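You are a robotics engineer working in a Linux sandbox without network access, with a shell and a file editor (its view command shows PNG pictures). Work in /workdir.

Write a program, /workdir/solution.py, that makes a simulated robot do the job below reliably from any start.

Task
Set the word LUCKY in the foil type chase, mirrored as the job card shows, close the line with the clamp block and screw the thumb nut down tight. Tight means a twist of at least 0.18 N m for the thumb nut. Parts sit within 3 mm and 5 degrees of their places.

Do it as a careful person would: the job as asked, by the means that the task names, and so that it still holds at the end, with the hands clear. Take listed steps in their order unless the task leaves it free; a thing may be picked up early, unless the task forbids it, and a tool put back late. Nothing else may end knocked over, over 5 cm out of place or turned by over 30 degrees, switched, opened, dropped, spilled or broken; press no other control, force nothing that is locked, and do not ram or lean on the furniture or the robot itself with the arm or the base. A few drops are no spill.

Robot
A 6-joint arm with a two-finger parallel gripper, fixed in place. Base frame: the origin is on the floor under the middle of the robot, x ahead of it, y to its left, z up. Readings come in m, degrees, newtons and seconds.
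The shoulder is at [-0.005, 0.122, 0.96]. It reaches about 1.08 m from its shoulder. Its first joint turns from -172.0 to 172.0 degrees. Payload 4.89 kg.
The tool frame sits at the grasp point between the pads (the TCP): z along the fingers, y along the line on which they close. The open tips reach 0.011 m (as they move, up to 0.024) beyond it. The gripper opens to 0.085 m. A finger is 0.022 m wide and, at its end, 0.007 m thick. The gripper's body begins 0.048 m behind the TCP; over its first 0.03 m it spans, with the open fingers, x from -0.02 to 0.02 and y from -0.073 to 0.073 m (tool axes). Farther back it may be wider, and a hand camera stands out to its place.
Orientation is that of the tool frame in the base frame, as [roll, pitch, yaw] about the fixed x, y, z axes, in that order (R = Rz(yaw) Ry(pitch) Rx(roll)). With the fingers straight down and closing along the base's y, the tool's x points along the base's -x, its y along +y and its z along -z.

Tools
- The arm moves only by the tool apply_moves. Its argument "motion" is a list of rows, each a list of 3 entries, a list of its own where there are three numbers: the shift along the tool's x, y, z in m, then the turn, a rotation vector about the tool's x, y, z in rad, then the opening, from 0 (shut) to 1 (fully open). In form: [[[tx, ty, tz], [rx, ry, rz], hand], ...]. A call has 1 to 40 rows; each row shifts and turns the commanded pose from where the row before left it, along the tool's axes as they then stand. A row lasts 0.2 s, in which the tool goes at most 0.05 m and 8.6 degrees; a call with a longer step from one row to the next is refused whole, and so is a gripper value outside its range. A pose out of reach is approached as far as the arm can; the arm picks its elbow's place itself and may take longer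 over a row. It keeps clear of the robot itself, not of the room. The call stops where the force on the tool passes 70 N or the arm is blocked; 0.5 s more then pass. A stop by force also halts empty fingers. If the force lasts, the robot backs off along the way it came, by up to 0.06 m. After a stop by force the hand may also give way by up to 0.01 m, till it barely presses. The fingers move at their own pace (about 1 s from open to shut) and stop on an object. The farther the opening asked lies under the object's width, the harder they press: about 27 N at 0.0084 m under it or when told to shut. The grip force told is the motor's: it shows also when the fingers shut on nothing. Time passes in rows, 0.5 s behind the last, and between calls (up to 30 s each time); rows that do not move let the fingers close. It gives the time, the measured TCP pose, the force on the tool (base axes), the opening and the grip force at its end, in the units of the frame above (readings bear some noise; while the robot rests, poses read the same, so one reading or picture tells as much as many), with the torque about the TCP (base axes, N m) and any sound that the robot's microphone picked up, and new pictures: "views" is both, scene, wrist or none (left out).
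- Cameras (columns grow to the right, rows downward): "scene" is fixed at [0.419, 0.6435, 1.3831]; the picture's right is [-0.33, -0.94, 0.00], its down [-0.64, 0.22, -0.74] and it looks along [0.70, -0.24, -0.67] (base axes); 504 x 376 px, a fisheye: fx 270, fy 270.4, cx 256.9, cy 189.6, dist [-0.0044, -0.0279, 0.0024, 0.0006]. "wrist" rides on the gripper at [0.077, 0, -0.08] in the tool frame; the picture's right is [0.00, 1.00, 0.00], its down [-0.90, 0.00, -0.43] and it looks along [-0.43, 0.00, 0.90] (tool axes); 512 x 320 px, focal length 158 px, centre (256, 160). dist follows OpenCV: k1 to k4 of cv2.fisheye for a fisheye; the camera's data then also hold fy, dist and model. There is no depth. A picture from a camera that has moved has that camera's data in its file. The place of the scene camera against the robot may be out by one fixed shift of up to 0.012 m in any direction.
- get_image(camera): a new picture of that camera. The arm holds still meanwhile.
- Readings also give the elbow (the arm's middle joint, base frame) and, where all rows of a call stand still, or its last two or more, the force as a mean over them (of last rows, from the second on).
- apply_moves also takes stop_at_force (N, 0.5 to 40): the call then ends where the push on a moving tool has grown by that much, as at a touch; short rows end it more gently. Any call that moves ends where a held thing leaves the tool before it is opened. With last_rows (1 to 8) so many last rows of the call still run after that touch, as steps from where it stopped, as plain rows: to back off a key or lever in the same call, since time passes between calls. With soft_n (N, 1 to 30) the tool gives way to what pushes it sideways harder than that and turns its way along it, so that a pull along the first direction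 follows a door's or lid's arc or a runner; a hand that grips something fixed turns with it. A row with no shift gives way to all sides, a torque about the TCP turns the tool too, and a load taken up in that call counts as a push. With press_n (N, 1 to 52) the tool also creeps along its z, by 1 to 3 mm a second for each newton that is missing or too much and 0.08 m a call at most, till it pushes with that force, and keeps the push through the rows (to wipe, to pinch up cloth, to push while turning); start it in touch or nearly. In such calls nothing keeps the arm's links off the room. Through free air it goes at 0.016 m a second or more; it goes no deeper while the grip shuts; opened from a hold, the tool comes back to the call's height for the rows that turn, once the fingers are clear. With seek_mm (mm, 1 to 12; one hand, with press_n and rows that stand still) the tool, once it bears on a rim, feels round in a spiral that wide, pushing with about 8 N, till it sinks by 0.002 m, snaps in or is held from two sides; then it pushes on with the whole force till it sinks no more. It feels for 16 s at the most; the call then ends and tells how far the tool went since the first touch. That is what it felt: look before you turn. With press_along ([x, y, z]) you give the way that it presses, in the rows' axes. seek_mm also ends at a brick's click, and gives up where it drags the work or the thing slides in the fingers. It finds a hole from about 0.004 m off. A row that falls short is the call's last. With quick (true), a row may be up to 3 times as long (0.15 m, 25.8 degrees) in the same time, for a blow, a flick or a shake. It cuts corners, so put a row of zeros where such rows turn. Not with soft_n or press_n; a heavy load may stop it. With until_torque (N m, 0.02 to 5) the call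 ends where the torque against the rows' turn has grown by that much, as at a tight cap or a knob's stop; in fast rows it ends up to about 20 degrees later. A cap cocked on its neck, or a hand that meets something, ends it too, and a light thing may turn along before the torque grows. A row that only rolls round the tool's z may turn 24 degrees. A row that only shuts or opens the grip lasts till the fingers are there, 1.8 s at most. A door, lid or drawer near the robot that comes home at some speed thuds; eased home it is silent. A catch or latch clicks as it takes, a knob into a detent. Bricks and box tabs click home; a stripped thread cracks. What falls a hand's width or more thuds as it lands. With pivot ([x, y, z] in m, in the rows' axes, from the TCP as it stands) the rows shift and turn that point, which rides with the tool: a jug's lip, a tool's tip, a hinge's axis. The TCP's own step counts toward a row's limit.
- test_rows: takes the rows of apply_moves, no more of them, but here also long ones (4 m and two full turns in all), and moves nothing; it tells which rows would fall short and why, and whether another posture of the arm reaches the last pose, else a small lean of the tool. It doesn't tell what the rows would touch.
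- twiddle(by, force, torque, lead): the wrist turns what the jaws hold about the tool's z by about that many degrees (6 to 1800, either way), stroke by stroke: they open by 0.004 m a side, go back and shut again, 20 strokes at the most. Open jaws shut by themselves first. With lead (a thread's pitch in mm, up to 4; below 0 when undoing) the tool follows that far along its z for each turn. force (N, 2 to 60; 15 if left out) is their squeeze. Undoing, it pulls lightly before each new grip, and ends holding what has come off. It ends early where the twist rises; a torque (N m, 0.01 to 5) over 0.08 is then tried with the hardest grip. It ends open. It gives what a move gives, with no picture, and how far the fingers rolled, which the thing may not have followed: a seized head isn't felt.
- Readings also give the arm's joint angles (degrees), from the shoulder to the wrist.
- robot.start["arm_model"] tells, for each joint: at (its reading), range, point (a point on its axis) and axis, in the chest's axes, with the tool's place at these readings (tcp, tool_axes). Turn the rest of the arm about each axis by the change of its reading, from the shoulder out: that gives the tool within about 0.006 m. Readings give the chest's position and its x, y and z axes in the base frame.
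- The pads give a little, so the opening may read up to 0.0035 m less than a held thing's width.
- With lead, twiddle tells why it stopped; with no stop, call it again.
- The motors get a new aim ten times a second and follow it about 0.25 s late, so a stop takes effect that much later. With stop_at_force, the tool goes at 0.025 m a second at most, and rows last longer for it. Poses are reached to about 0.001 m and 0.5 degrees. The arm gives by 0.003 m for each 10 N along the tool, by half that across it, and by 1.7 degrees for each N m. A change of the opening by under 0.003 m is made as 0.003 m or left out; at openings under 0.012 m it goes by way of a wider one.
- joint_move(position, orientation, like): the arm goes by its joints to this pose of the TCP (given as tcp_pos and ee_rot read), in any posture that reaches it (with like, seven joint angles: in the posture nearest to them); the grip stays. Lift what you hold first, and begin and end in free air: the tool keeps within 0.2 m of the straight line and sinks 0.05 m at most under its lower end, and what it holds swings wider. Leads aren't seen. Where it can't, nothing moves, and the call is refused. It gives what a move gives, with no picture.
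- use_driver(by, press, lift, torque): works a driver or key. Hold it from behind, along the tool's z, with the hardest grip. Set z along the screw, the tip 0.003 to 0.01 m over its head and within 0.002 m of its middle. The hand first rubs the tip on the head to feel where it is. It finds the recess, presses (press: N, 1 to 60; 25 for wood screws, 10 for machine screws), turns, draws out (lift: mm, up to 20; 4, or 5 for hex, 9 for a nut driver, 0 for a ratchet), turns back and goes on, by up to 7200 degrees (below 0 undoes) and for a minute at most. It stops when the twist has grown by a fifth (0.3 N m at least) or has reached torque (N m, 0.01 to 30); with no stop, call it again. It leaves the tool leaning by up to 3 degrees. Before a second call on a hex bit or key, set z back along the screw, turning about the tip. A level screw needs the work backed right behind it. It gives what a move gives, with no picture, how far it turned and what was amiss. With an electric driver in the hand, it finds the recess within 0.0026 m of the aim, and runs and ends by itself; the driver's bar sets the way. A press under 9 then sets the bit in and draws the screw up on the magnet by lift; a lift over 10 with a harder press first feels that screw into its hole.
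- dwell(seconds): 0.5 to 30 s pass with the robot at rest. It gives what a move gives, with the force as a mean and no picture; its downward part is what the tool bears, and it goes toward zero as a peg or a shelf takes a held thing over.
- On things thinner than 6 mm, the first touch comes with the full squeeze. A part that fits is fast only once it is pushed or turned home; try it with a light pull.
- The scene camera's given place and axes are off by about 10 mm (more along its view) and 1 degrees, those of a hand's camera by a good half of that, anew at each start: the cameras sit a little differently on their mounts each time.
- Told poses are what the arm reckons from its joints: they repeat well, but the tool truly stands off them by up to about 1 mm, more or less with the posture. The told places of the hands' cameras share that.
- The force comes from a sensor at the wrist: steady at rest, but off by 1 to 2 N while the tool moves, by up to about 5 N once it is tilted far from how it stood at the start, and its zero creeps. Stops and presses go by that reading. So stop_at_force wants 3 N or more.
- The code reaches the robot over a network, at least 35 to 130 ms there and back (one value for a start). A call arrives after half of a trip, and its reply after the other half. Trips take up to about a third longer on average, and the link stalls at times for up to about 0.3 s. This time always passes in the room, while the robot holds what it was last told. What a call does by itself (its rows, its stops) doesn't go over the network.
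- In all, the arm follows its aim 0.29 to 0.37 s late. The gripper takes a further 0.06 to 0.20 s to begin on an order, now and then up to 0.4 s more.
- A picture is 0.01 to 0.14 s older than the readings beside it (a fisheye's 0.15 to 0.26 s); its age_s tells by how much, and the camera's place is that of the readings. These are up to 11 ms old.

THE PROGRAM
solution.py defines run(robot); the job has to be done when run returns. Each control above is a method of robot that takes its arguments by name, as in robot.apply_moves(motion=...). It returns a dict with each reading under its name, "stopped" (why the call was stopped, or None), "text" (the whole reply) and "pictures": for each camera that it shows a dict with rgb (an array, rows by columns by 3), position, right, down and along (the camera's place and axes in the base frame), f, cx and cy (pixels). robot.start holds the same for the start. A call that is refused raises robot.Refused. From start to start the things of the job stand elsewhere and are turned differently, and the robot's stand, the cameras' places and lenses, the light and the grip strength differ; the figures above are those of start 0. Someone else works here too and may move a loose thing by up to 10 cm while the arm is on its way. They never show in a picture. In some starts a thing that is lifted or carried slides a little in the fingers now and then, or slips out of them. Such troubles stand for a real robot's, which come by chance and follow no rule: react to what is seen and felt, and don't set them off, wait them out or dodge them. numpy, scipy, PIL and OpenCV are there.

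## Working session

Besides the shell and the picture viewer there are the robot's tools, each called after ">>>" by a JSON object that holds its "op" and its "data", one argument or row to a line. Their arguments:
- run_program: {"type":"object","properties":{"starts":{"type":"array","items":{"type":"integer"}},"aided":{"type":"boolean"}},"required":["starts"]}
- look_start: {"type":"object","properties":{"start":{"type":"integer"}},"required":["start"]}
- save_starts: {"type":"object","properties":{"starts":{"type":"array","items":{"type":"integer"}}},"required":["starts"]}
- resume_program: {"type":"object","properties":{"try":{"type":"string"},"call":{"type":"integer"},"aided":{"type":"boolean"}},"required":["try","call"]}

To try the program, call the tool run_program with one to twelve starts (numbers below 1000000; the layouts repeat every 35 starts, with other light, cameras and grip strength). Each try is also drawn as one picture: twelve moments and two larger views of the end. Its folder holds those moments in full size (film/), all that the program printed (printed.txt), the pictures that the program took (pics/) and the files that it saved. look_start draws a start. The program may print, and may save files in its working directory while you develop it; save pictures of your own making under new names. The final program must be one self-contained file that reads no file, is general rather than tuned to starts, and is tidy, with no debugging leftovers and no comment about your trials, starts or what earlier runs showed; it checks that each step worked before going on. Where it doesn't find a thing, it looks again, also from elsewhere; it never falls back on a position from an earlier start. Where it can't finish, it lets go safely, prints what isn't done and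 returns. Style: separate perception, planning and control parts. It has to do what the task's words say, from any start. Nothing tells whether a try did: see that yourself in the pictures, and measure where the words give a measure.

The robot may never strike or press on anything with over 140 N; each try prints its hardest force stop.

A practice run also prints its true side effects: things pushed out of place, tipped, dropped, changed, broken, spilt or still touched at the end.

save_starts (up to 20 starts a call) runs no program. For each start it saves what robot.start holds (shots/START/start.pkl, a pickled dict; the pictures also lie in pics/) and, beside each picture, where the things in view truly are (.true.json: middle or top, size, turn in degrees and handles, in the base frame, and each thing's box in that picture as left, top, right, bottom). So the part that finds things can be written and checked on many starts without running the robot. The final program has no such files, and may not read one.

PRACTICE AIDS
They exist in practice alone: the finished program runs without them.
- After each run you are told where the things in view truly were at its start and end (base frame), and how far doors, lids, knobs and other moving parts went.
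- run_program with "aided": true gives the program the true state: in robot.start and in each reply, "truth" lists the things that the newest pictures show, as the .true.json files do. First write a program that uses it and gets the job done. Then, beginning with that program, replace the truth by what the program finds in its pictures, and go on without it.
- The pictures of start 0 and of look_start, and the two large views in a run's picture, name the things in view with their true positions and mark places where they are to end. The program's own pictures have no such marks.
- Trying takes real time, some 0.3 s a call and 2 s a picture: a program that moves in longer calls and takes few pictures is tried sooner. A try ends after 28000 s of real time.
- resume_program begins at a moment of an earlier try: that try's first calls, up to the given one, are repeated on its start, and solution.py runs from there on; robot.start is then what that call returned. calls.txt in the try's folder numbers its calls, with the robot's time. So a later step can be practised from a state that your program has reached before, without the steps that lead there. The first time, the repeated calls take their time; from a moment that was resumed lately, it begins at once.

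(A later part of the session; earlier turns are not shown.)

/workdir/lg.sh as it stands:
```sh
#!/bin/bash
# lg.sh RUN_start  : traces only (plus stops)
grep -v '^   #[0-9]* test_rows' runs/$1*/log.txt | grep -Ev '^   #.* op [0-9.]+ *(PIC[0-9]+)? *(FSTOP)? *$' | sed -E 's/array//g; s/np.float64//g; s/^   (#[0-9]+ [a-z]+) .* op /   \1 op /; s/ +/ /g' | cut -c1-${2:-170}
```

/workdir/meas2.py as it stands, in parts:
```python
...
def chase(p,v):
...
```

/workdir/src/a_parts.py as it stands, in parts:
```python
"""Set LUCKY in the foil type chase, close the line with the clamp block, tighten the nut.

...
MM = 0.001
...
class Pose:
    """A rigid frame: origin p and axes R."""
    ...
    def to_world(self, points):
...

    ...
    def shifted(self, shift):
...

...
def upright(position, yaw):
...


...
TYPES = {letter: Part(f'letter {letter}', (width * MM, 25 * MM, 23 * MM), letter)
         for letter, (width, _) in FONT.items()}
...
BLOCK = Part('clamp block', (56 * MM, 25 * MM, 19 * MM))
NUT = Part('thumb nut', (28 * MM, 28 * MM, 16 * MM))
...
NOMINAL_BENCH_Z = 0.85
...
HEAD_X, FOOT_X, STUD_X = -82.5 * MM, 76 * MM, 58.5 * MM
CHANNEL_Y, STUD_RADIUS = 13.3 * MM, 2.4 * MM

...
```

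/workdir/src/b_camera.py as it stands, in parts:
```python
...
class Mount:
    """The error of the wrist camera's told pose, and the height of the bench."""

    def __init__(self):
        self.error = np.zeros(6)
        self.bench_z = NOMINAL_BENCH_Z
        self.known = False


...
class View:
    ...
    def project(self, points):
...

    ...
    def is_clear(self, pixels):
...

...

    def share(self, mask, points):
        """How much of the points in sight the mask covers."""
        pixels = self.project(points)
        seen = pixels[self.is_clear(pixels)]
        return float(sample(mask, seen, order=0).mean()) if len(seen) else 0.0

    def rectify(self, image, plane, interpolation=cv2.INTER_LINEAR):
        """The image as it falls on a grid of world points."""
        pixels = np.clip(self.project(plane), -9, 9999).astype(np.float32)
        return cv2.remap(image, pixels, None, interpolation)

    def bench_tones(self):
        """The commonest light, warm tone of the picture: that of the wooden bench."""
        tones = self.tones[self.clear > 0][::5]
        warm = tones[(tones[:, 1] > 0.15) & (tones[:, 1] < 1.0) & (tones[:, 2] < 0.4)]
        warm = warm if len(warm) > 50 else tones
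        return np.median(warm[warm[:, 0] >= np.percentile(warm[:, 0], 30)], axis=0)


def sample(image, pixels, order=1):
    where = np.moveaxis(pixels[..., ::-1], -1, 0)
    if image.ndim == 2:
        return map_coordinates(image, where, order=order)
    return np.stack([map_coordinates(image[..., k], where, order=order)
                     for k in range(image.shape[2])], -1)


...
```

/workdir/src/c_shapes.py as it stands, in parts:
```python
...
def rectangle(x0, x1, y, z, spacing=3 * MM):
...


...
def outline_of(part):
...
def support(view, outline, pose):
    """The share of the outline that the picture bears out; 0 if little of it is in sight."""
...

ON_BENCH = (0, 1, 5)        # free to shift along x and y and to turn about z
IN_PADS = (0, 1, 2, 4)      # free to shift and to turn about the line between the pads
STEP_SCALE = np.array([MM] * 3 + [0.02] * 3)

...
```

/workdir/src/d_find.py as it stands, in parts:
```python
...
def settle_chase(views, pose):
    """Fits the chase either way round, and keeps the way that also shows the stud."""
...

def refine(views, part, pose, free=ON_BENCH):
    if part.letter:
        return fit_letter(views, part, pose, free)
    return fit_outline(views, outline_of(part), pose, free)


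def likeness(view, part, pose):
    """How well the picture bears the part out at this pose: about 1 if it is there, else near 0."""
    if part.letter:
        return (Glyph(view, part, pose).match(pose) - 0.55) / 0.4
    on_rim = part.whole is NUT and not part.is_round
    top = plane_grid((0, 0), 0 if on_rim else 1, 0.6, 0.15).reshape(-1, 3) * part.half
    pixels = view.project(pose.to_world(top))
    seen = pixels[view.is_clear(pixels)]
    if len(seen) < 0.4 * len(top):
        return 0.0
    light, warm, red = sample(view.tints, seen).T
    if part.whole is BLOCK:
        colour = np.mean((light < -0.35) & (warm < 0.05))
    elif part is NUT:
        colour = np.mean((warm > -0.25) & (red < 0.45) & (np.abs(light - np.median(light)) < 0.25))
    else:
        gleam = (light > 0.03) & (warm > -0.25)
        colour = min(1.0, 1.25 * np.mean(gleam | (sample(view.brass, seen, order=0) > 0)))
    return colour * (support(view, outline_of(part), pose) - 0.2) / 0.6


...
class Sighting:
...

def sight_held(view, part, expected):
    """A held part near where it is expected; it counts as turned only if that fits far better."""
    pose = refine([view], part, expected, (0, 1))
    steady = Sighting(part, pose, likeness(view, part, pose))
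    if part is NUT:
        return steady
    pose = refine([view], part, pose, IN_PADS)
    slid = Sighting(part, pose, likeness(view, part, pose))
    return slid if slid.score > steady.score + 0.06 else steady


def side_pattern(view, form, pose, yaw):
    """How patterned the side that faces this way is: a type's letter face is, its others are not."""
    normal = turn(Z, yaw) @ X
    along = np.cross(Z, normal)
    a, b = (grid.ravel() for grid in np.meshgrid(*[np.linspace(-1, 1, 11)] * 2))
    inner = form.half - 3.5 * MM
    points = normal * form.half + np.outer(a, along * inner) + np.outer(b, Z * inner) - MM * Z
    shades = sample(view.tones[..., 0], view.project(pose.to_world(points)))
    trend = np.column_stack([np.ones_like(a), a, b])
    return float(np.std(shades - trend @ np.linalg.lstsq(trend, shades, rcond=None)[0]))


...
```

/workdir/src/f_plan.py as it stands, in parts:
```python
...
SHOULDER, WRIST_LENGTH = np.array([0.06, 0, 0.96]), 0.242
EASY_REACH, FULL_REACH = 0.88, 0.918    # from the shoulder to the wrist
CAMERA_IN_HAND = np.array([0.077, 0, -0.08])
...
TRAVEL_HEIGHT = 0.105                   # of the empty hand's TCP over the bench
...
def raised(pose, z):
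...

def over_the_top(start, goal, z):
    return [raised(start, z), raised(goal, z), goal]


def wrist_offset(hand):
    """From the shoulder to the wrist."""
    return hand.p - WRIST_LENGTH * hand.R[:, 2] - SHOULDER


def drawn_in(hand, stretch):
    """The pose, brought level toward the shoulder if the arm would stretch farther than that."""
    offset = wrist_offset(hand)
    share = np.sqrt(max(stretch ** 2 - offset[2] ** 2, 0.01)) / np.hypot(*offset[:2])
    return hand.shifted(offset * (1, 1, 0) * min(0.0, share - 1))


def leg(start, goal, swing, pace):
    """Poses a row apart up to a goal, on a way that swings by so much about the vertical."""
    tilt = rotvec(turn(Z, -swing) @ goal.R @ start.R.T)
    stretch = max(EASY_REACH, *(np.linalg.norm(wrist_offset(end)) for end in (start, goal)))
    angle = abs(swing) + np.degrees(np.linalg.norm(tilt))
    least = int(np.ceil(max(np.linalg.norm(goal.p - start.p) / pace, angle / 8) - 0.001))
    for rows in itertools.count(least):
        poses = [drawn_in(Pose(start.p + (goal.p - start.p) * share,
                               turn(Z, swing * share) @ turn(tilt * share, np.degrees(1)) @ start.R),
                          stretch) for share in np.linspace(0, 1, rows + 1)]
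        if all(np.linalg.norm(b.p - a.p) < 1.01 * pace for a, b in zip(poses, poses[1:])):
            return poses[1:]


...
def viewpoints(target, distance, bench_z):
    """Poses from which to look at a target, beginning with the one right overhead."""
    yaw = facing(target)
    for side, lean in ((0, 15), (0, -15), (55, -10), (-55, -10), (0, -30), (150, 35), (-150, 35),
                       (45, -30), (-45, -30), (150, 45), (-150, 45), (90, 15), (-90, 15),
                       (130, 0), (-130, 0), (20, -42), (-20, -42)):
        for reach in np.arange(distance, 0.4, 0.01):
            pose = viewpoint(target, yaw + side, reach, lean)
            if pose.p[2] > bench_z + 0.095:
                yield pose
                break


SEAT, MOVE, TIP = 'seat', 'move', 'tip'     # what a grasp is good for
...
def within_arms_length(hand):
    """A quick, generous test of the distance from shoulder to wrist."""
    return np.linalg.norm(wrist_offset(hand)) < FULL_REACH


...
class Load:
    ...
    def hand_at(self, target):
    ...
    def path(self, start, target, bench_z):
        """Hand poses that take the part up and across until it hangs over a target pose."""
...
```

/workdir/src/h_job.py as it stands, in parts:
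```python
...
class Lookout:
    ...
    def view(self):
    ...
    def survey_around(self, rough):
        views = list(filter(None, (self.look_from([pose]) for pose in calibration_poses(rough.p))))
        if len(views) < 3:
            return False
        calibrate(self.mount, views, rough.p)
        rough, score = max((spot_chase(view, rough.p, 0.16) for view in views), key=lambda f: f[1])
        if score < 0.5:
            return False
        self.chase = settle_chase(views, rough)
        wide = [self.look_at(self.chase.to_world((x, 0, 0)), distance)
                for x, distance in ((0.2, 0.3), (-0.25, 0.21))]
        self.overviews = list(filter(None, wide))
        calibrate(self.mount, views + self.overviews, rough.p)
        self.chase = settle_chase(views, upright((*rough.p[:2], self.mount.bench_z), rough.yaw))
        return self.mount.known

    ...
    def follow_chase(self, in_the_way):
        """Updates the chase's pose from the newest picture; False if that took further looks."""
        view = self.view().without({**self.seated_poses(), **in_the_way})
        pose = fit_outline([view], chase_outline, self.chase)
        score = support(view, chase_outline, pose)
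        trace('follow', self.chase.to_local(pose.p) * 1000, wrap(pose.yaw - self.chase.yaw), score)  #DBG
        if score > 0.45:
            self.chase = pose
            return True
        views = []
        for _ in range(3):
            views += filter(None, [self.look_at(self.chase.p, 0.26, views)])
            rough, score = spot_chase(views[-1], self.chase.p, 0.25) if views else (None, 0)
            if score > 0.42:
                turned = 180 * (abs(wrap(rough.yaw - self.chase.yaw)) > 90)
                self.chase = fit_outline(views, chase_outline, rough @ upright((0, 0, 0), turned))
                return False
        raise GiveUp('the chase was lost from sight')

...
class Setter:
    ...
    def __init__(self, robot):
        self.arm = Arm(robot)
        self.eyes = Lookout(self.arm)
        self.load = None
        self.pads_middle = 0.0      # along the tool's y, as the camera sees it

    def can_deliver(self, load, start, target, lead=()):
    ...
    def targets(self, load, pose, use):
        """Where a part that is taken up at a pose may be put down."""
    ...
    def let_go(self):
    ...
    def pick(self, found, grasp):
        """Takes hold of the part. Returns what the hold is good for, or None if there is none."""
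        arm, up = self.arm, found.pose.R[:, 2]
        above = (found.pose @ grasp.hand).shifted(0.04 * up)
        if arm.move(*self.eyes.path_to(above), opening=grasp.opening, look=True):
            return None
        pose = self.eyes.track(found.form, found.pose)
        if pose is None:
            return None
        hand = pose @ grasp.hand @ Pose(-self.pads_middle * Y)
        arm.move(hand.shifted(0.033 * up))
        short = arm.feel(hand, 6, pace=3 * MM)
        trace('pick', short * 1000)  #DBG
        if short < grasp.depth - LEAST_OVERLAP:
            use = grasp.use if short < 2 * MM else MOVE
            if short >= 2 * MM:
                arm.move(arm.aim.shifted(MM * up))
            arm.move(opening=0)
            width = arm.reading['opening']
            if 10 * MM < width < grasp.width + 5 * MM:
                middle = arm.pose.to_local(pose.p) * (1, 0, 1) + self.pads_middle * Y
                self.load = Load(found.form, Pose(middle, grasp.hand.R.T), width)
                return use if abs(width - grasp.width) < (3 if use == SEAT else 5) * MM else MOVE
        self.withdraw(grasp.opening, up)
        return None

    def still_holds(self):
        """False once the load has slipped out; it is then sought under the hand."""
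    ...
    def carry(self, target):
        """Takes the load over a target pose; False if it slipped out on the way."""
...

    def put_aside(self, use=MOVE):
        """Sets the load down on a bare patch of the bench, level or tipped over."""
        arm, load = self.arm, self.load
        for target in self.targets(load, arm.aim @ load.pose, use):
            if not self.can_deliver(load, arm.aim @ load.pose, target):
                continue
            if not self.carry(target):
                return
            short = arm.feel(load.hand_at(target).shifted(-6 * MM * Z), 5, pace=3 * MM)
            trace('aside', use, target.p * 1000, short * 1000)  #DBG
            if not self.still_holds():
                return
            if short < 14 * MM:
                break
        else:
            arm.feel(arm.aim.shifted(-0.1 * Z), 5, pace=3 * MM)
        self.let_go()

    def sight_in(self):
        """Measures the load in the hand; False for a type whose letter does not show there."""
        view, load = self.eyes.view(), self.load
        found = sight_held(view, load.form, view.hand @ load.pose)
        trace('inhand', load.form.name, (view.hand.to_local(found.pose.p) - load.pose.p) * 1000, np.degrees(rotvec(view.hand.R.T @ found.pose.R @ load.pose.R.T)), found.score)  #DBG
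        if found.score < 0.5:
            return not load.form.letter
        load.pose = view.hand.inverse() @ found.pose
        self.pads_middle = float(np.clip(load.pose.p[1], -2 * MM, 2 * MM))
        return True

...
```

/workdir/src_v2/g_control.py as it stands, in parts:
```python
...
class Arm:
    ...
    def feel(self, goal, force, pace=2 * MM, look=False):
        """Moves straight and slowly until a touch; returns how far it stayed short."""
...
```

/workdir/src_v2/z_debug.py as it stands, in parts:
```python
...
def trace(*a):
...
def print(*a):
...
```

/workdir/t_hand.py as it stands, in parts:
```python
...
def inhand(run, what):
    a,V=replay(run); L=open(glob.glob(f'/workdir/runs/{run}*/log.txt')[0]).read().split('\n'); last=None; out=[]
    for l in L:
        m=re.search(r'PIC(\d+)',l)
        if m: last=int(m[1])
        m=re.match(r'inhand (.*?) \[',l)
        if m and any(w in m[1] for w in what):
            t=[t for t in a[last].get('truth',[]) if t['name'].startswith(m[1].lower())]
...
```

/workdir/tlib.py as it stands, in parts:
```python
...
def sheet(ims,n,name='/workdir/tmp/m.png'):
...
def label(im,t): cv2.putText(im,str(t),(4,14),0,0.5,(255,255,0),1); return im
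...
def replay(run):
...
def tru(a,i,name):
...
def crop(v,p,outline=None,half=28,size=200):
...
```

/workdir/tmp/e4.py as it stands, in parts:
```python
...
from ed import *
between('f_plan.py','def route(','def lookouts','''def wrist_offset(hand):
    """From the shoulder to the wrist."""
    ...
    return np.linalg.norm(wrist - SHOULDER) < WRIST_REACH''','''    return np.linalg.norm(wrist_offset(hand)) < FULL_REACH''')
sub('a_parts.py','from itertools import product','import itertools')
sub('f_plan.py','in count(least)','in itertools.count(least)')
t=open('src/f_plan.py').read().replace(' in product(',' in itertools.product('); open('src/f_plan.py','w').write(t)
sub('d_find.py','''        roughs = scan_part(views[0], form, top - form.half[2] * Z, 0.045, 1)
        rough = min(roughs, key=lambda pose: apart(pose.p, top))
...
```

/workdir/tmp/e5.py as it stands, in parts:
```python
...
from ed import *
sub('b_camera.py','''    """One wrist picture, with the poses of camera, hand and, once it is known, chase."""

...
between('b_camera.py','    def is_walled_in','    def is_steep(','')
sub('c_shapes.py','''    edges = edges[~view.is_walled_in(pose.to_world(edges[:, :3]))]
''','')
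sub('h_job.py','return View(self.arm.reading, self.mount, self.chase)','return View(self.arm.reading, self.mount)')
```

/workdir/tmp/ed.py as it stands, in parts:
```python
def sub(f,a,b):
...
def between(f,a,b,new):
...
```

```bash
cd /workdir && ./lg.sh 021_start11 130 | grep -E '^(plan|push|seated|lower|SLIP|aside|   #)' | awk '/plan letter L/{f=1} f' | sed -E 's/ T \[.*//' | grep -v '22\.[0-9]*\]' | head -n 14;  python t_hand.py clamp 021_start11 | cut -c1-130 | head -3; cat > tmp/v1.py <<'E'
from t_hand import *
ims=[]
for run,w,k in (('021_start11','K',0),('021_start11','clamp',0),('021_start25','clamp',0),('021_start4','thumb',0)):
    n,i,v,t,l=inhand(run,[w])[k]
    part={'K':TYPES['K'],'clamp':BLOCK,'thumb':NUT}[w]; p=upright(t['centre'],t['yaw'])
    ims.append(np.vstack([label(crop(v,p,None,half=48,size=280),f'{run} {i}'),crop(v,p,outline_of(part),half=48,size=280)]))
a,V=replay('021_start3'); L=open('runs/021_start3/log.txt').read().split('\n'); got=[]
for l in L:
    m=re.search(r'PIC(\d+)',l)
    if m: last=int(m[1])
    if l.startswith('track clamp'): got.append(last)
for i in (got[0],got[2]):
    t=tru(a,i,'clamp block'); p=upright(t['centre'],t['yaw']); v=V(i)
    print(support(v,outline_of(BLOCK),refine([v],BLOCK,p)), sample(v.tints,v.project(p.to_world(np.array([[x,0,0.0095] for x in (-0.02,0,0.02)])))))
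    ims.append(np.vstack([label(crop(v,p,None,half=48,size=280),f'3 {i}'),crop(v,p,outline_of(BLOCK),half=48,size=280)]))
sheet(ims,6)
E
python -c "exec(open('tmp/v1.py').read())"
```

```text
plan letter L 0 [905.44 102.03 871.55] 0 seat [ 4. 0. 24.6] 0.0 0.0 0.037
lower letter L 0 0 err [-0.62 0.26 -0.91] -0.15
push 1.709 [-0.99 -0.43 0.8 ]
seated letter L [2.72 0.46 0. ] 0.312 0.973
seated letter L [2.84 0.46 0. ] 0.166 0.973
seated letter L [3.24 0.46 0. ] -0.79 1.015
seated letter L [3.02 0.95 0. ] 0.458 1.024
plan letter L 0 [722.02 48.41 878.44] 0 seat [ 4. 0. 24.6] 0.0 0.0 0.037
lower letter L 0 0 err [0.09 0.15 1.33] 0.054
push 3.912 [ 1.34 -0.06 -0.8 ]
seated letter L [ 0.07 -0.22 0. ] 0.001 0.984
seated letter L [-0.05 -0.12 0. ] -0.053 0.984
plan clamp block 0 [574.03 -3.69 858.91] 0 seat [10. 0. 26.4] 0.0 0.0 0.037
lower clamp block -2.4 0 err [-0.23 0.42 -2.14] 0.043
021_start11 54 [-9.14  0.48 26.07] 0 [0.912, 0.931] | inhand clamp block [-1.35  0.5   2.31] [ 0.   -0.74  0.  ] 0.995
021_start11 55 [-8.58  1.09 25.4 ] 1 [0.914, 0.933] | inhand clamp block [-0.02 -0.09 -0.  ] [ 0. -0. -0.] 0.834
021_start11 56 [-8.73  0.59 25.4 ] 1 [0.914, 0.934] | inhand clamp block [-0.04  0.31 -0.  ] [ 0. -0.  0.] 0.854
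0.8831748883838735 [[-2.18  0.11  0.24]
 [-2.22  0.11  0.26]
 [-2.16  0.05  0.4 ]]
0.8690597747242378 [[-2.12  0.1   0.2 ]
 [-2.2  -0.01  0.15]
 [-1.61 -0.09  0.2 ]]
```

View /workdir/tmp/m.png

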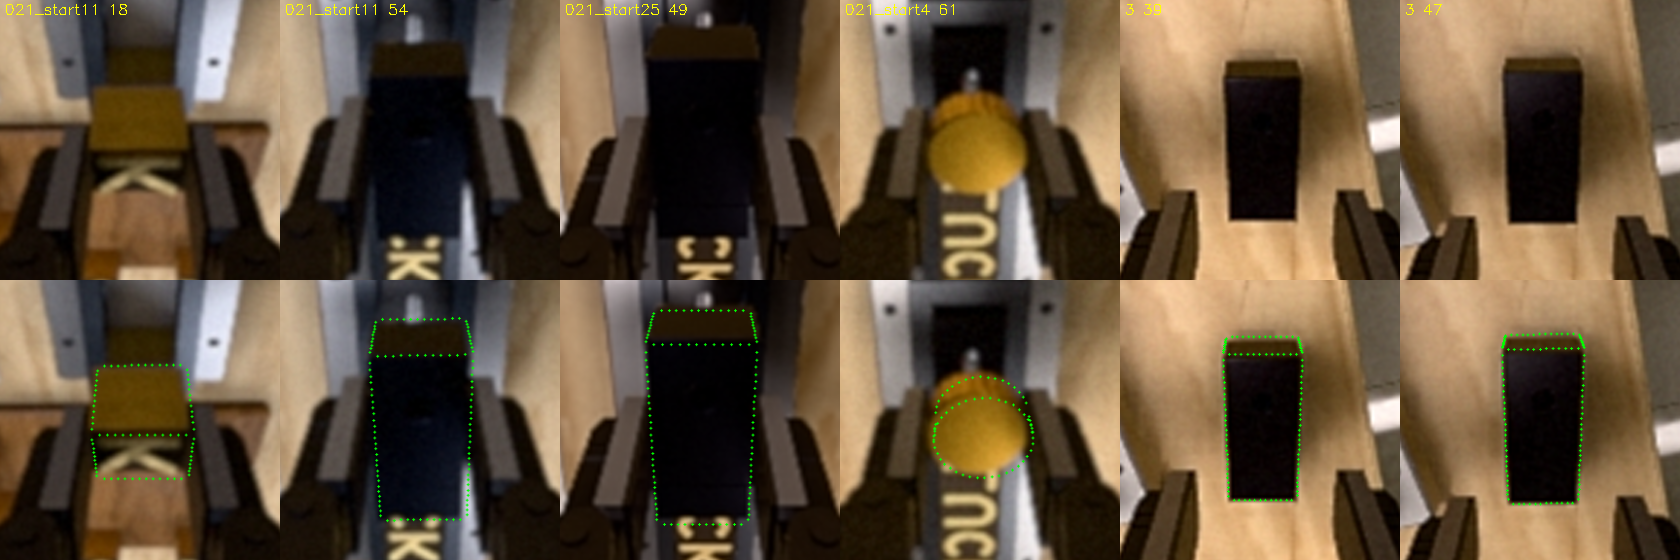

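```bash
cd /workdir && grep -h '^hole' runs/0[12]*/log.txt | awk '{printf "%s ", $2}'; echo; cat > tmp/e6.py <<'E'
import sys; sys.path.insert(0,'tmp')
from ed import *
# wood reference
sub('b_camera.py','''    """The error of the wrist camera's told pose, and the height of the bench."""
''','''    """The error of the wrist camera's told pose, and the bench's height and hue as it sees them."""
''')
sub('b_camera.py','''        self.bench_z = NOMINAL_BENCH_Z
        self.known''','''        self.bench_z = NOMINAL_BENCH_Z
        self.wood_warmth, self.warmth_spread = 0.48, 0.22
        self.known''')
between('b_camera.py','    def bench_tones(','def sample(','''    def bench_tones(self):
        """The tones of the wooden bench in this picture: light, and about as warm as wood."""
        tones, warmth = self.tones[self.clear > 0][::5], self.mount.wood_warmth
        warm = tones[(np.abs(tones[:, 1] - warmth) < self.mount.warmth_spread) & (tones[:, 2] < 0.4)]
        if len(warm) < 200:
            return np.array([np.percentile(tones[:, 0], 80), warmth, 0.4 * warmth])
        return np.median(warm[warm[:, 0] >= np.percentile(warm[:, 0], 30)], axis=0)


''')
sub('d_find.py','''def refine(''','''def learn_wood(mount, views, chase):
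    """Takes the wood's hue from round the chase, so that the floor is never taken for it."""
    ring = chase.to_world(rectangle(-0.11, 0.12, 0.05, 0)[:, :3])
    tones = np.vstack([view.seen(view.tones, ring) for view in views])
    mount.wood_warmth, mount.warmth_spread = float(np.median(tones[:, 1])), 0.12


def refine(''')
between('b_camera.py','    def share(','    def rectify','''    def seen(self, image, points, order=1):
        """The image's values at those of the points that are in sight."""
        pixels = self.project(points)
        return sample(image, pixels[self.is_clear(pixels)], order)

    def share(self, mask, points):
        """How much of the points in sight the mask covers."""
        values = self.seen(mask, points, order=0)
        return float(values.mean()) if len(values) else 0.0

''')
between('d_find.py','    pixels = view.project(pose.to_world(top))','    return colour *','''    top = pose.to_world(top)
    light, warm, red = view.seen(view.tints, top).T
    if len(light) < 0.4 * len(top):
        return 0.0
    if part.whole is BLOCK:
        colour = np.mean((light < -0.35) & (warm < np.where(light < -1.5, 0.3, 0.05)))
    elif part is NUT:
        colour = np.mean((warm > -0.25) & (red < 0.45) & (np.abs(light - np.median(light)) < 0.25))
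    else:
        gleam = (light > 0.03) & (warm > -0.25)
        colour = min(1.0, 1.25 * np.mean(gleam | (view.seen(view.brass, top, order=0) > 0)))
''')
sub('h_job.py','''        self.chase = settle_chase(views, rough)
''','''        self.chase = settle_chase(views, rough)
        learn_wood(self.mount, views, self.chase)
        trace('wood', self.mount.wood_warmth)  #DBG
''')
# reach
between('f_plan.py','def over_the_top(','def leg(','''def wrist_offset(hand):
    """From the shoulder to the wrist."""
    return hand.p - WRIST_LENGTH * hand.R[:, 2] - SHOULDER


def drawn_in(hand, *like):
    """The pose, brought toward the shoulder if it stretches the arm more than some others do."""
    stretch = max(EASY_REACH, *(np.linalg.norm(wrist_offset(other)) for other in like))
    offset = wrist_offset(hand)
    share = np.sqrt(max(stretch ** 2 - offset[2] ** 2, 0.01)) / np.hypot(*offset[:2])
    return hand.shifted(offset * (1, 1, 0) * min(0.0, share - 1))


def over_the_top(start, goal, z):
    return [drawn_in(raised(start, z), start), drawn_in(raised(goal, z), goal), goal]


''')
sub('f_plan.py','''    stretch = max(EASY_REACH, *(np.linalg.norm(wrist_offset(end)) for end in (start, goal)))
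''','')
sub('f_plan.py','''                          stretch) for share''','''                          start, goal) for share''')
sub('f_plan.py','EASY_REACH, FULL_REACH = 0.88, 0.918 ','EASY_REACH, FULL_REACH = 0.88, 0.908 ')
sub('f_plan.py','if pose.p[2] > bench_z + 0.095:','if pose.p[2] > bench_z + TRAVEL_HEIGHT:')
sub('f_plan.py','"""A quick, generous test of the distance from shoulder to wrist."""','"""A quick test of the distance from shoulder to wrist, short of a straight elbow."""')
# in hand
between('d_find.py','def sight_held(','def side_pattern(','''def sight_held(view, part, expected):
    """A held part near where it is expected; it counts as turned only if that fits far better."""
    pose = refine([view], part, expected, (0, 1))
    steady = Sighting(part, pose, likeness(view, part, pose))
    if part is NUT:
        return steady
    pose = refine([view], part, pose, (0, 1, 2, 4) if part.letter else (0, 1, 4))
    slid = Sighting(part, pose, likeness(view, part, pose))
    return slid if slid.score > steady.score + 0.06 else steady


''')
sub('c_shapes.py','''IN_PADS = (0, 1, 2, 4)      # free to shift and to turn about the line between the pads
''','')
sub('c_shapes.py','''ON_BENCH = (0, 1, 5)        # free to shift along x and y and to turn about z
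''','''# A fit's freedoms: 0 to 2 shift a thing along its x, y and z, 3 to 5 turn it about them.
ON_BENCH = (0, 1, 5)
''')
sub('h_job.py','''        if found.score < 0.5:
            return not load.form.letter
''','''        if found.score < 0.5:
            return found.score > 0.1 or not load.form.letter
''')
sub('h_job.py','''                return True
        return False

    def push_home''','''                return True
            if load.form is BLOCK and abs(touch - STUD_LENGTH) < 5 * MM:
                load.pose = load.pose @ Pose((STUD_LENGTH - touch) * Z)     # felt on the stud's end
        return False

    def push_home''')
sub('a_parts.py','CHANNEL_Y, STUD_RADIUS = 13.3 * MM, 2.4 * MM','CHANNEL_Y, STUD_RADIUS, STUD_LENGTH = 13.3 * MM, 2.4 * MM, 24.5 * MM')
# setting down
between('h_job.py','    def put_aside(','    def sight_in','''    def put_aside(self, use=MOVE):
        """Sets the load down on bare bench, level or tipped over, or else where it came from."""
        arm, load = self.arm, self.load
        for target in (*self.targets(load, arm.aim @ load.pose, use), self.picked_at):
            if not self.can_deliver(load, arm.aim @ load.pose, target):
                continue
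            if not self.carry(target):
                return
            short = arm.feel(load.hand_at(target).shifted(-12 * MM * Z), 5, pace=3 * MM)
            trace('aside', use, target.p * 1000, short * 1000)  #DBG
            if not self.still_holds():
                return
            if 2 * MM < short < 20 * MM:
                break
        self.let_go()

''')
sub('h_job.py','''        self.load = None
        self.pads_middle''','''        self.load, self.picked_at = None, None
        self.pads_middle''')
sub('h_job.py','''Pose(middle, grasp.hand.R.T), width)
''','''Pose(middle, grasp.hand.R.T), width)
                self.picked_at = pose
''')
E
python tmp/e6.py && python build.py dev
```

```text
-2.877 -2.598 1.113 -1.243 1.687 -2.27 1.115 -2.515 1.392 -1.175 -1.524 -2.963 -2.808 -2.099 -2.905 2.048 1.618 0.988 -2.35 -0.284 -1.6 2.233 -1.639 -0.835 -1.409 -1.451 -1.482 1.871 1.851 1.771 
1726 lines
```

>>> {"op": "run_program", "data": {
  "starts": [7,10,14,15,16,17,18,20],
  "aided": true
}}

```text
start 7: the program ran to its end; ended at 516 s after 193 calls; force stops 0; side effects: none; picture: runs/022_start7/film.png
truly, at the start (base frame, m): letter y type middle [0.782, 0.201, 0.872], turned -146.0 degrees; letter k type middle [0.911, 0.21, 0.872], turned -146.0 degrees; letter c type middle [0.875, 0.263, 0.872], turned -146.0 degrees; letter u type middle [0.746, 0.255, 0.872], turned -146.0 degrees; letter l type middle [0.817, 0.148, 0.872], turned -146.0 degrees; clamp block middle [0.393, -0.092, 0.859], turned 48.0 degrees; thumb nut middle [0.469, 0.05, 0.858], turned 175.0 degrees; job card middle [0.679, -0.01, 0.875], turned -134.0 degrees; gift box middle [0.721, -0.226, 0.878], turned -135.0 degrees; gift box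 lid middle [0.622, -0.325, 0.86], turned -135.0 degrees; type chase middle [0.622, 0.092, 0.87], turned -135.0 degrees; star bow middle [0.841, -0.021, 0.862], turned 45.0 degrees
truly, at the end (base frame, m): letter y type middle [0.673, 0.142, 0.878], turned -135.0 degrees; letter k type middle [0.657, 0.127, 0.878], turned -135.0 degrees; letter c type middle [0.643, 0.113, 0.878], turned -135.0 degrees; letter u type middle [0.629, 0.099, 0.878], turned -135.0 degrees; letter l type middle [0.616, 0.086, 0.878], turned -135.0 degrees; clamp block middle [0.59, 0.06, 0.875], turned -135.0 degrees; thumb nut middle [0.581, 0.051, 0.893], turned -98.0 degrees; type chase middle [0.622, 0.092, 0.87], turned -135.0 degrees; letter t type middle [0.864, 0.179, 0.872], turned -146.0 degrees; type board middle [0.829, 0.232, 0.855], turned -146.0 degrees; job card middle [0.679, -0.01, 0.875], turned -134.0 degrees; letter v type middle [0.84, 0.317, 0.872], turned -146.0 degrees; star bow middle [0.841, -0.021, 0.862], turned 45.0 degrees; jewel case lid middle [0.99, 0.042, 0.889], turned to -0.0 degrees (shut 0.0, open 98.0); jewel case middle [0.99, 0.042, 0.864], turned -135.0 degrees; star bow middle [0.905, -0.085, 0.862], turned 45.0 degrees
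truly, parts that move: ribbon winder reel table turns from 0 (shut) to 360 (open) degrees: 0 at the start, 0 to 0 on the way, 0 at the end; jewel case lid turns from 0 (shut) to 98 (open) degrees: -0 at the start, -0 to -0 on the way, -0 at the end; ring case lid turns from 0 (shut) to 98 (open) degrees: -0 at the start, -0 to -0 on the way, -0 at the end
Done: the word is set, the line closed and the nut tight.

start 10: the program ran to its end; ended at 429 s after 158 calls; force stops 0; side effects: none; picture: runs/022_start10/film.png
truly, at the start (base frame, m): letter y type middle [0.796, 0.23, 0.872], turned -136.0 degrees; letter k type middle [0.921, 0.262, 0.872], turned -136.0 degrees; letter c type middle [0.876, 0.308, 0.872], turned -136.0 degrees; letter u type middle [0.751, 0.275, 0.872], turned -136.0 degrees; letter l type middle [0.841, 0.184, 0.872], turned -136.0 degrees; clamp block middle [0.636, 0.235, 0.859], turned 180.0 degrees; thumb nut middle [0.546, 0.04, 0.858], turned -102.0 degrees; type chase middle [0.658, 0.127, 0.87], turned -135.0 degrees; job card middle [0.723, 0.012, 0.875], turned -132.0 degrees
truly, at the end (base frame, m): letter y type middle [0.708, 0.177, 0.878], turned -135.0 degrees; letter k type middle [0.693, 0.162, 0.878], turned -135.0 degrees; letter c type middle [0.678, 0.148, 0.878], turned -135.0 degrees; letter u type middle [0.664, 0.135, 0.878], turned -135.0 degrees; letter l type middle [0.652, 0.121, 0.878], turned -135.0 degrees; clamp block middle [0.625, 0.095, 0.875], turned -135.0 degrees; thumb nut middle [0.616, 0.086, 0.893], turned -113.0 degrees; letter t type middle [0.881, 0.223, 0.872], turned -136.0 degrees; type board middle [0.836, 0.269, 0.855], turned -136.0 degrees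; type chase middle [0.658, 0.127, 0.87], turned -135.0 degrees; letter v type middle [0.832, 0.354, 0.872], turned -136.0 degrees; job card middle [0.723, 0.012, 0.875], turned -132.0 degrees; star bow middle [0.877, 0.014, 0.862], turned 45.0 degrees; jewel case lid middle [1.025, 0.078, 0.889], turned to -0.0 degrees (shut 0.0, open 98.0); jewel case middle [1.025, 0.078, 0.864], turned -135.0 degrees; star bow middle [0.94, -0.049, 0.862], turned 45.0 degrees
truly, parts that move: ribbon winder reel table turns from 0 (shut) to 360 (open) degrees: 0 at the start, 0 to 0 on the way, 0 at the end; jewel case lid turns from 0 (shut) to 98 (open) degrees: -0 at the start, -0 to -0 on the way, -0 at the end; ring case lid turns from 0 (shut) to 98 (open) degrees: -0 at the start, -0 to -0 on the way, -0 at the end
Done: the word is set, the line closed and the nut tight.

start 14: the program ran to its end; ended at 445 s after 160 calls; force stops 0; side effects: none; picture: runs/022_start14/film.png
truly, at the start (base frame, m): letter y type middle [0.8, 0.194, 0.872], turned -132.0 degrees; letter k type middle [0.923, 0.234, 0.872], turned -132.0 degrees; letter c type middle [0.875, 0.277, 0.872], turned -132.0 degrees; letter u type middle [0.753, 0.237, 0.872], turned -132.0 degrees; letter l type middle [0.848, 0.151, 0.872], turned -132.0 degrees; clamp block middle [0.536, -0.1, 0.859], turned 68.0 degrees; thumb nut middle [0.513, 0.009, 0.858], turned 73.0 degrees; gift box middle [0.757, -0.262, 0.878], turned -135.0 degrees; gift box lid middle [0.658, -0.361, 0.86], turned -135.0 degrees; job card middle [0.747, -0.03, 0.875], turned -140.0 degrees; type chase middle [0.658, 0.056, 0.87], turned -135.0 degrees
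truly, at the end (base frame, m): letter y type middle [0.708, 0.106, 0.878], turned -135.0 degrees; letter k type middle [0.693, 0.091, 0.878], turned -135.0 degrees; letter c type middle [0.678, 0.077, 0.878], turned -135.0 degrees; letter u type middle [0.665, 0.064, 0.878], turned -135.0 degrees; letter l type middle [0.651, 0.051, 0.878], turned -135.0 degrees; clamp block middle [0.625, 0.025, 0.875], turned -135.0 degrees; thumb nut middle [0.616, 0.015, 0.893], turned 154.0 degrees; type chase middle [0.658, 0.057, 0.87], turned -135.0 degrees; letter t type middle [0.885, 0.193, 0.872], turned -132.0 degrees; type board middle [0.838, 0.235, 0.855], turned -132.0 degrees; job card middle [0.747, -0.03, 0.875], turned -140.0 degrees; letter v type middle [0.828, 0.32, 0.872], turned -132.0 degrees; star bow middle [0.877, -0.057, 0.862], turned 45.0 degrees; jewel case lid middle [1.025, 0.007, 0.889], turned to -0.0 degrees (shut 0.0, open 98.0); jewel case middle [1.025, 0.007, 0.864], turned -135.0 degrees; star bow middle [0.94, -0.12, 0.862], turned 45.0 degrees
truly, parts that move: ribbon winder reel table turns from 0 (shut) to 360 (open) degrees: 0 at the start, 0 to 0 on the way, 0 at the end; jewel case lid turns from 0 (shut) to 98 (open) degrees: -0 at the start, -0 to -0 on the way, -0 at the end; ring case lid turns from 0 (shut) to 98 (open) degrees: -0 at the start, -0 to -0 on the way, -0 at the end
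Done: the word is set, the line closed and the nut tight.

start 15: the program ran to its end; ended at 425 s after 151 calls; force stops 0; side effects: none; picture: runs/022_start15/film.png
truly, at the start (base frame, m): letter y type middle [0.647, -0.377, 0.872], turned 159.0 degrees; letter k type middle [0.73, -0.477, 0.872], turned 159.0 degrees; letter c type middle [0.752, -0.417, 0.872], turned 159.0 degrees; letter u type middle [0.67, -0.317, 0.872], turned 159.0 degrees; letter l type middle [0.625, -0.437, 0.872], turned 159.0 degrees; clamp block middle [0.261, -0.306, 0.859], turned 87.0 degrees; thumb nut middle [0.477, -0.299, 0.858], turned -105.0 degrees; type chase middle [0.455, -0.375, 0.87], turned 180.0 degrees; job card middle [0.413, -0.497, 0.875], turned 177.0 degrees
truly, at the end (base frame, m): letter y type middle [0.526, -0.375, 0.878], turned 180.0 degrees; letter k type middle [0.505, -0.375, 0.878], turned 180.0 degrees; letter c type middle [0.485, -0.375, 0.878], turned 180.0 degrees; letter u type middle [0.465, -0.375, 0.878], turned 180.0 degrees; letter l type middle [0.447, -0.375, 0.878], turned 180.0 degrees; clamp block middle [0.409, -0.375, 0.875], turned 180.0 degrees; thumb nut middle [0.397, -0.375, 0.893], turned 16.0 degrees; letter t type middle [0.677, -0.457, 0.872], turned 159.0 degrees; type chase middle [0.455, -0.375, 0.87], turned 180.0 degrees; type board middle [0.7, -0.397, 0.855], turned 159.0 degrees; job card middle [0.413, -0.497, 0.875], turned 177.0 degrees; star bow middle [0.53, -0.61, 0.862], turned 0.0 degrees; jewel case lid middle [0.68, -0.67, 0.889], turned to -0.0 degrees (shut 0.0, open 98.0); jewel case middle [0.68, -0.67, 0.864], turned 180.0 degrees; star bow middle [0.53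, -0.7, 0.862], turned 0.0 degrees; gift box middle [0.3, -0.67, 0.878], turned 180.0 degrees
truly, parts that move: jewel case lid turns from 0 (shut) to 98 (open) degrees: -0 at the start, -0 to -0 on the way, -0 at the end
Done: the word is set, the line closed and the nut tight.

start 16: the program ran to its end; ended at 433 s after 152 calls; force stops 0; side effects: none; picture: runs/022_start16/film.png
truly, at the start (base frame, m): letter y type middle [0.786, 0.251, 0.872], turned -174.0 degrees; letter k type middle [0.904, 0.199, 0.872], turned -174.0 degrees; letter c type middle [0.898, 0.263, 0.872], turned -174.0 degrees; letter u type middle [0.78, 0.315, 0.872], turned -174.0 degrees; letter l type middle [0.793, 0.188, 0.872], turned -174.0 degrees; clamp block middle [0.496, -0.005, 0.859], turned -166.0 degrees; thumb nut middle [0.556, -0.128, 0.858], turned -64.0 degrees; type chase middle [0.622, 0.092, 0.87], turned -135.0 degrees
truly, at the end (base frame, m): letter y type middle [0.673, 0.142, 0.878], turned -135.0 degrees; letter k type middle [0.657, 0.127, 0.878], turned -135.0 degrees; letter c type middle [0.643, 0.112, 0.878], turned -135.0 degrees; letter u type middle [0.629, 0.099, 0.878], turned -135.0 degrees; letter l type middle [0.616, 0.086, 0.878], turned -135.0 degrees; clamp block middle [0.59, 0.06, 0.875], turned -135.0 degrees; thumb nut middle [0.581, 0.051, 0.893], turned -136.0 degrees; type chase middle [0.622, 0.092, 0.87], turned -135.0 degrees; job card middle [0.679, -0.011, 0.875], turned -134.0 degrees; star bow middle [0.841, -0.021, 0.862], turned 45.0 degrees; letter t type middle [0.849, 0.194, 0.872], turned -174.0 degrees; gift box middle [0.721, -0.226, 0.878], turned -135.0 degrees;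 type board middle [0.842, 0.257, 0.855], turned -174.0 degrees; star bow middle [0.905, -0.085, 0.862], turned 45.0 degrees; gift box lid middle [0.622, -0.325, 0.86], turned -135.0 degrees; jewel case lid middle [0.99, 0.042, 0.889], turned to -0.0 degrees (shut 0.0, open 98.0)
truly, parts that move: jewel case lid turns from 0 (shut) to 98 (open) degrees: -0 at the start, -0 to -0 on the way, -0 at the end; ring case lid turns from 0 (shut) to 98 (open) degrees: -0 at the start, -0 to -0 on the way, -0 at the end; ribbon winder reel table turns from 0 (shut) to 360 (open) degrees: 0 at the start, 0 to 0 on the way, 0 at the end
Done: the word is set, the line closed and the nut tight.

start 17: the program ran to its end; ended at 402 s after 141 calls; force stops 0; side effects: none; picture: runs/022_start17/film.png
truly, at the start (base frame, m): letter y type middle [0.761, 0.212, 0.872], turned -141.0 degrees; letter k type middle [0.888, 0.232, 0.872], turned -141.0 degrees; letter c type middle [0.848, 0.282, 0.872], turned -141.0 degrees; letter u type middle [0.721, 0.262, 0.872], turned -141.0 degrees; letter l type middle [0.801, 0.162, 0.872], turned -141.0 degrees; clamp block middle [0.374, -0.095, 0.859], turned 156.0 degrees; thumb nut middle [0.468, 0.057, 0.858], turned 101.0 degrees; gift box lid middle [0.622, -0.325, 0.86], turned -135.0 degrees; gift box middle [0.721, -0.226, 0.878], turned -135.0 degrees; ribbon winder reel table middle [0.435, -0.513, 0.87], turned to 0.0 degrees (shut 0.0, open 360.0); job card middle [0.689, -0.02, 0.875], turned -140.0 degrees; ribbon reel middle [0.212, -0.424, 0.864], turned 82.0 degrees
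truly, at the end (base frame, m): letter y type middle [0.672, 0.142, 0.878], turned -135.0 degrees; letter k type middle [0.657, 0.127, 0.878], turned -135.0 degrees; letter c type middle [0.643, 0.113, 0.878], turned -135.0 degrees; letter u type middle [0.629, 0.099, 0.878], turned -135.0 degrees; letter l type middle [0.616, 0.086, 0.878], turned -135.0 degrees; clamp block middle [0.59, 0.06, 0.875], turned -136.0 degrees; thumb nut middle [0.581, 0.051, 0.893], turned -180.0 degrees; letter t type middle [0.845, 0.197, 0.872], turned -141.0 degrees; type chase middle [0.622, 0.092, 0.87], turned -135.0 degrees; type board middle [0.804, 0.247, 0.855], turned -141.0 degrees; job card middle [0.689, -0.02, 0.875], turned -140.0 degrees; letter v type middle [0.808, 0.332, 0.872], turned -141.0 degrees; star bow middle [0.841, -0.021, 0.862], turned 45.0 degrees; jewel case lid middle [0.99, 0.042, 0.889], turned to -0.0 degrees (shut 0.0, open 98.0); jewel case middle [0.99, 0.042, 0.864], turned -135.0 degrees; star bow middle [0.905, -0.085, 0.862], turned 45.0 degrees
truly, parts that move: ribbon winder reel table turns from 0 (shut) to 360 (open) degrees: 0 at the start, 0 to 0 on the way, 0 at the end; jewel case lid turns from 0 (shut) to 98 (open) degrees: -0 at the start, -0 to -0 on the way, -0 at the end; ring case lid turns from 0 (shut) to 98 (open) degrees: -0 at the start, -0 to -0 on the way, -0 at the end
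Done: the word is set, the line closed and the nut tight.

start 18: the program ran to its end; ended at 467 s after 171 calls; force stops 0; side effects: none; picture: runs/022_start18/film.png
truly, at the start (base frame, m): letter y type middle [0.744, 0.131, 0.872], turned -104.0 degrees; letter k type middle [0.834, 0.223, 0.872], turned -104.0 degrees; letter c type middle [0.772, 0.239, 0.872], turned -104.0 degrees; letter u type middle [0.682, 0.147, 0.872], turned -104.0 degrees; letter l type middle [0.806, 0.115, 0.872], turned -104.0 degrees; clamp block middle [0.376, -0.091, 0.859], turned -80.0 degrees; thumb nut middle [0.47, -0.159, 0.858], turned -12.0 degrees; type chase middle [0.552, 0.021, 0.87], turned -135.0 degrees; job card middle [0.626, -0.081, 0.875], turned -135.0 degrees; star bow middle [0.771, -0.092, 0.862], turned 45.0 degrees; type board middle [0.758, 0.185, 0.855], turned -104.0 degrees; letter v type middle [0.71, 0.255, 0.872], turned -104.0 degrees; gift box middle [0.65, -0.297, 0.878], turned -135.0 degrees; letter t type middle [0.82, 0.169, 0.872], turned -104.0 degrees; star bow middle [0.834, -0.156, 0.862], turned 45.0 degrees; jewel case lid middle [0.919, -0.028, 0.889], turned to -0.0 degrees (shut 0.0, open 98.0)
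truly, at the end (base frame, m): letter y type middle [0.601, 0.071, 0.878], turned -135.0 degrees; letter k type middle [0.586, 0.056, 0.878], turned -135.0 degrees; letter c type middle [0.572, 0.042, 0.878], turned -135.0 degrees; letter u type middle [0.558, 0.028, 0.878], turned -135.0 degrees; letter l type middle [0.545, 0.015, 0.878], turned -135.0 degrees; clamp block middle [0.519, -0.011, 0.875], turned -135.0 degrees; thumb nut middle [0.51, -0.02, 0.893], turned -149.0 degrees; type chase middle [0.551, 0.021, 0.87], turned -135.0 degrees; job card middle [0.626, -0.081, 0.875], turned -135.0 degrees; star bow middle [0.771, -0.092, 0.862], turned 45.0 degrees; gift box middle [0.65, -0.297, 0.878], turned -135.0 degrees; type board middle [0.758, 0.185, 0.855], turned -104.0 degrees; star bow middle [0.834, -0.156, 0.862], turned 45.0 degrees; letter t type middle [0.82, 0.169, 0.872], turned -104.0 degrees; gift box lid middle [0.551, -0.396, 0.86], turned -135.0 degrees; jewel case lid middle [0.919, -0.028, 0.889], turned to -0.0 degrees (shut 0.0, open 98.0)
truly, parts that move: jewel case lid turns from 0 (shut) to 98 (open) degrees: -0 at the start, -0 to -0 on the way, -0 at the end; ring case lid turns from 0 (shut) to 98 (open) degrees: -0 at the start, -0 to -0 on the way, -0 at the end; ribbon winder reel table turns from 0 (shut) to 360 (open) degrees: 0 at the start, 0 to 0 on the way, 0 at the end
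Done: the word is set, the line closed and the nut tight.

start 20: the program ran to its end; ended at 485 s after 184 calls; force stops 0; side effects: none; picture: runs/022_start20/film.png
truly, at the start (base frame, m): letter y type middle [0.744, 0.172, 0.872], turned -148.0 degrees; letter k type middle [0.872, 0.178, 0.872], turned -148.0 degrees; letter c type middle [0.838, 0.232, 0.872], turned -148.0 degrees; letter u type middle [0.709, 0.226, 0.872], turned -148.0 degrees; letter l type middle [0.778, 0.118, 0.872], turned -148.0 degrees; clamp block middle [0.46, -0.024, 0.859], turned -71.0 degrees; thumb nut middle [0.48, 0.077, 0.858], turned -153.0 degrees
truly, at the end (base frame, m): letter y type middle [0.637, 0.106, 0.878], turned -135.0 degrees; letter k type middle [0.622, 0.091, 0.878], turned -135.0 degrees; letter c type middle [0.608, 0.077, 0.878], turned -135.0 degrees; letter u type middle [0.594, 0.064, 0.878], turned -135.0 degrees; letter l type middle [0.581, 0.05, 0.878], turned -135.0 degrees; clamp block middle [0.554, 0.024, 0.875], turned -135.0 degrees; thumb nut middle [0.546, 0.015, 0.893], turned -2.0 degrees; type chase middle [0.587, 0.056, 0.87], turned -135.0 degrees; letter t type middle [0.825, 0.148, 0.872], turned -148.0 degrees; type board middle [0.791, 0.202, 0.855], turned -148.0 degrees; job card middle [0.647, -0.066, 0.875], turned -134.0 degrees; letter v type middle [0.804, 0.286, 0.872], turned -148.0 degrees; star bow middle [0.806, -0.057, 0.862], turned 45.0 degrees; jewel case lid middle [0.955, 0.007, 0.889], turned to -0.0 degrees (shut 0.0, open 98.0); jewel case middle [0.955, 0.007, 0.864], turned -135.0 degrees; star bow middle [0.87, -0.12, 0.862], turned 45.0 degrees
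truly, parts that move: jewel case lid turns from 0 (shut) to 98 (open) degrees: -0 at the start, -0 to -0 on the way, -0 at the end; ring case lid turns from 0 (shut) to 98 (open) degrees: -0 at the start, -0 to -0 on the way, -0 at the end; ribbon winder reel table turns from 0 (shut) to 360 (open) degrees: 0 at the start, 0 to 0 on the way, 0 at the end
Done: the word is set, the line closed and the nut tight.
```

```bash
cd /workdir && python sm.py 022 | cut -c1-170; grep -h '^wood' runs/022*/log.txt | tr '\n' ' '; rm -rf src_v2; cp -r src src_v2
```

```text
022_start7 plans 9 lowers 8 pics 66 run ['1891.0', 'True'] cpu 70. lost:L seen:Y-1.38 | Done: the word is set, the line cl
022_start10 plans 8 lowers 7 pics 51 run ['1874.0', 'True'] cpu 45. SLIP:Y seen:Y-1.38 | Done: the word is set, the line cl
022_start14 plans 8 lowers 7 pics 51 run ['1878.0', 'True'] cpu 43. move:block seen:Y-1.38 | Done: the word is set, the line cl
022_start15 plans 7 lowers 7 pics 49 run ['1876.0', 'True'] cpu 39. seen:Y-1.38 | Done: the word is set, the line cl
022_start16 plans 7 lowers 8 pics 49 run ['1899.0', 'True'] cpu 39.  | Done: the word is set, the line cl
022_start17 plans 7 lowers 7 pics 44 run ['1877.0', 'True'] cpu 33. seen:Y-1.38 | Done: the word is set, the line cl
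022_start18 plans 8 lowers 11 pics 54 run ['1847.0', 'True'] cpu 44. move:block | Done: the word is set, the line cl
022_start20 plans 9 lowers 7 pics 62 run ['1880.0', 'True'] cpu 61. SLIP:C SLIP:block move:block seen:Y-1.38 | Done: the word is set, the line cl
wood 0.492 wood 0.444 wood 0.412 wood 0.388 wood 0.445 wood 0.385 wood 0.406 wood 0.329 
```

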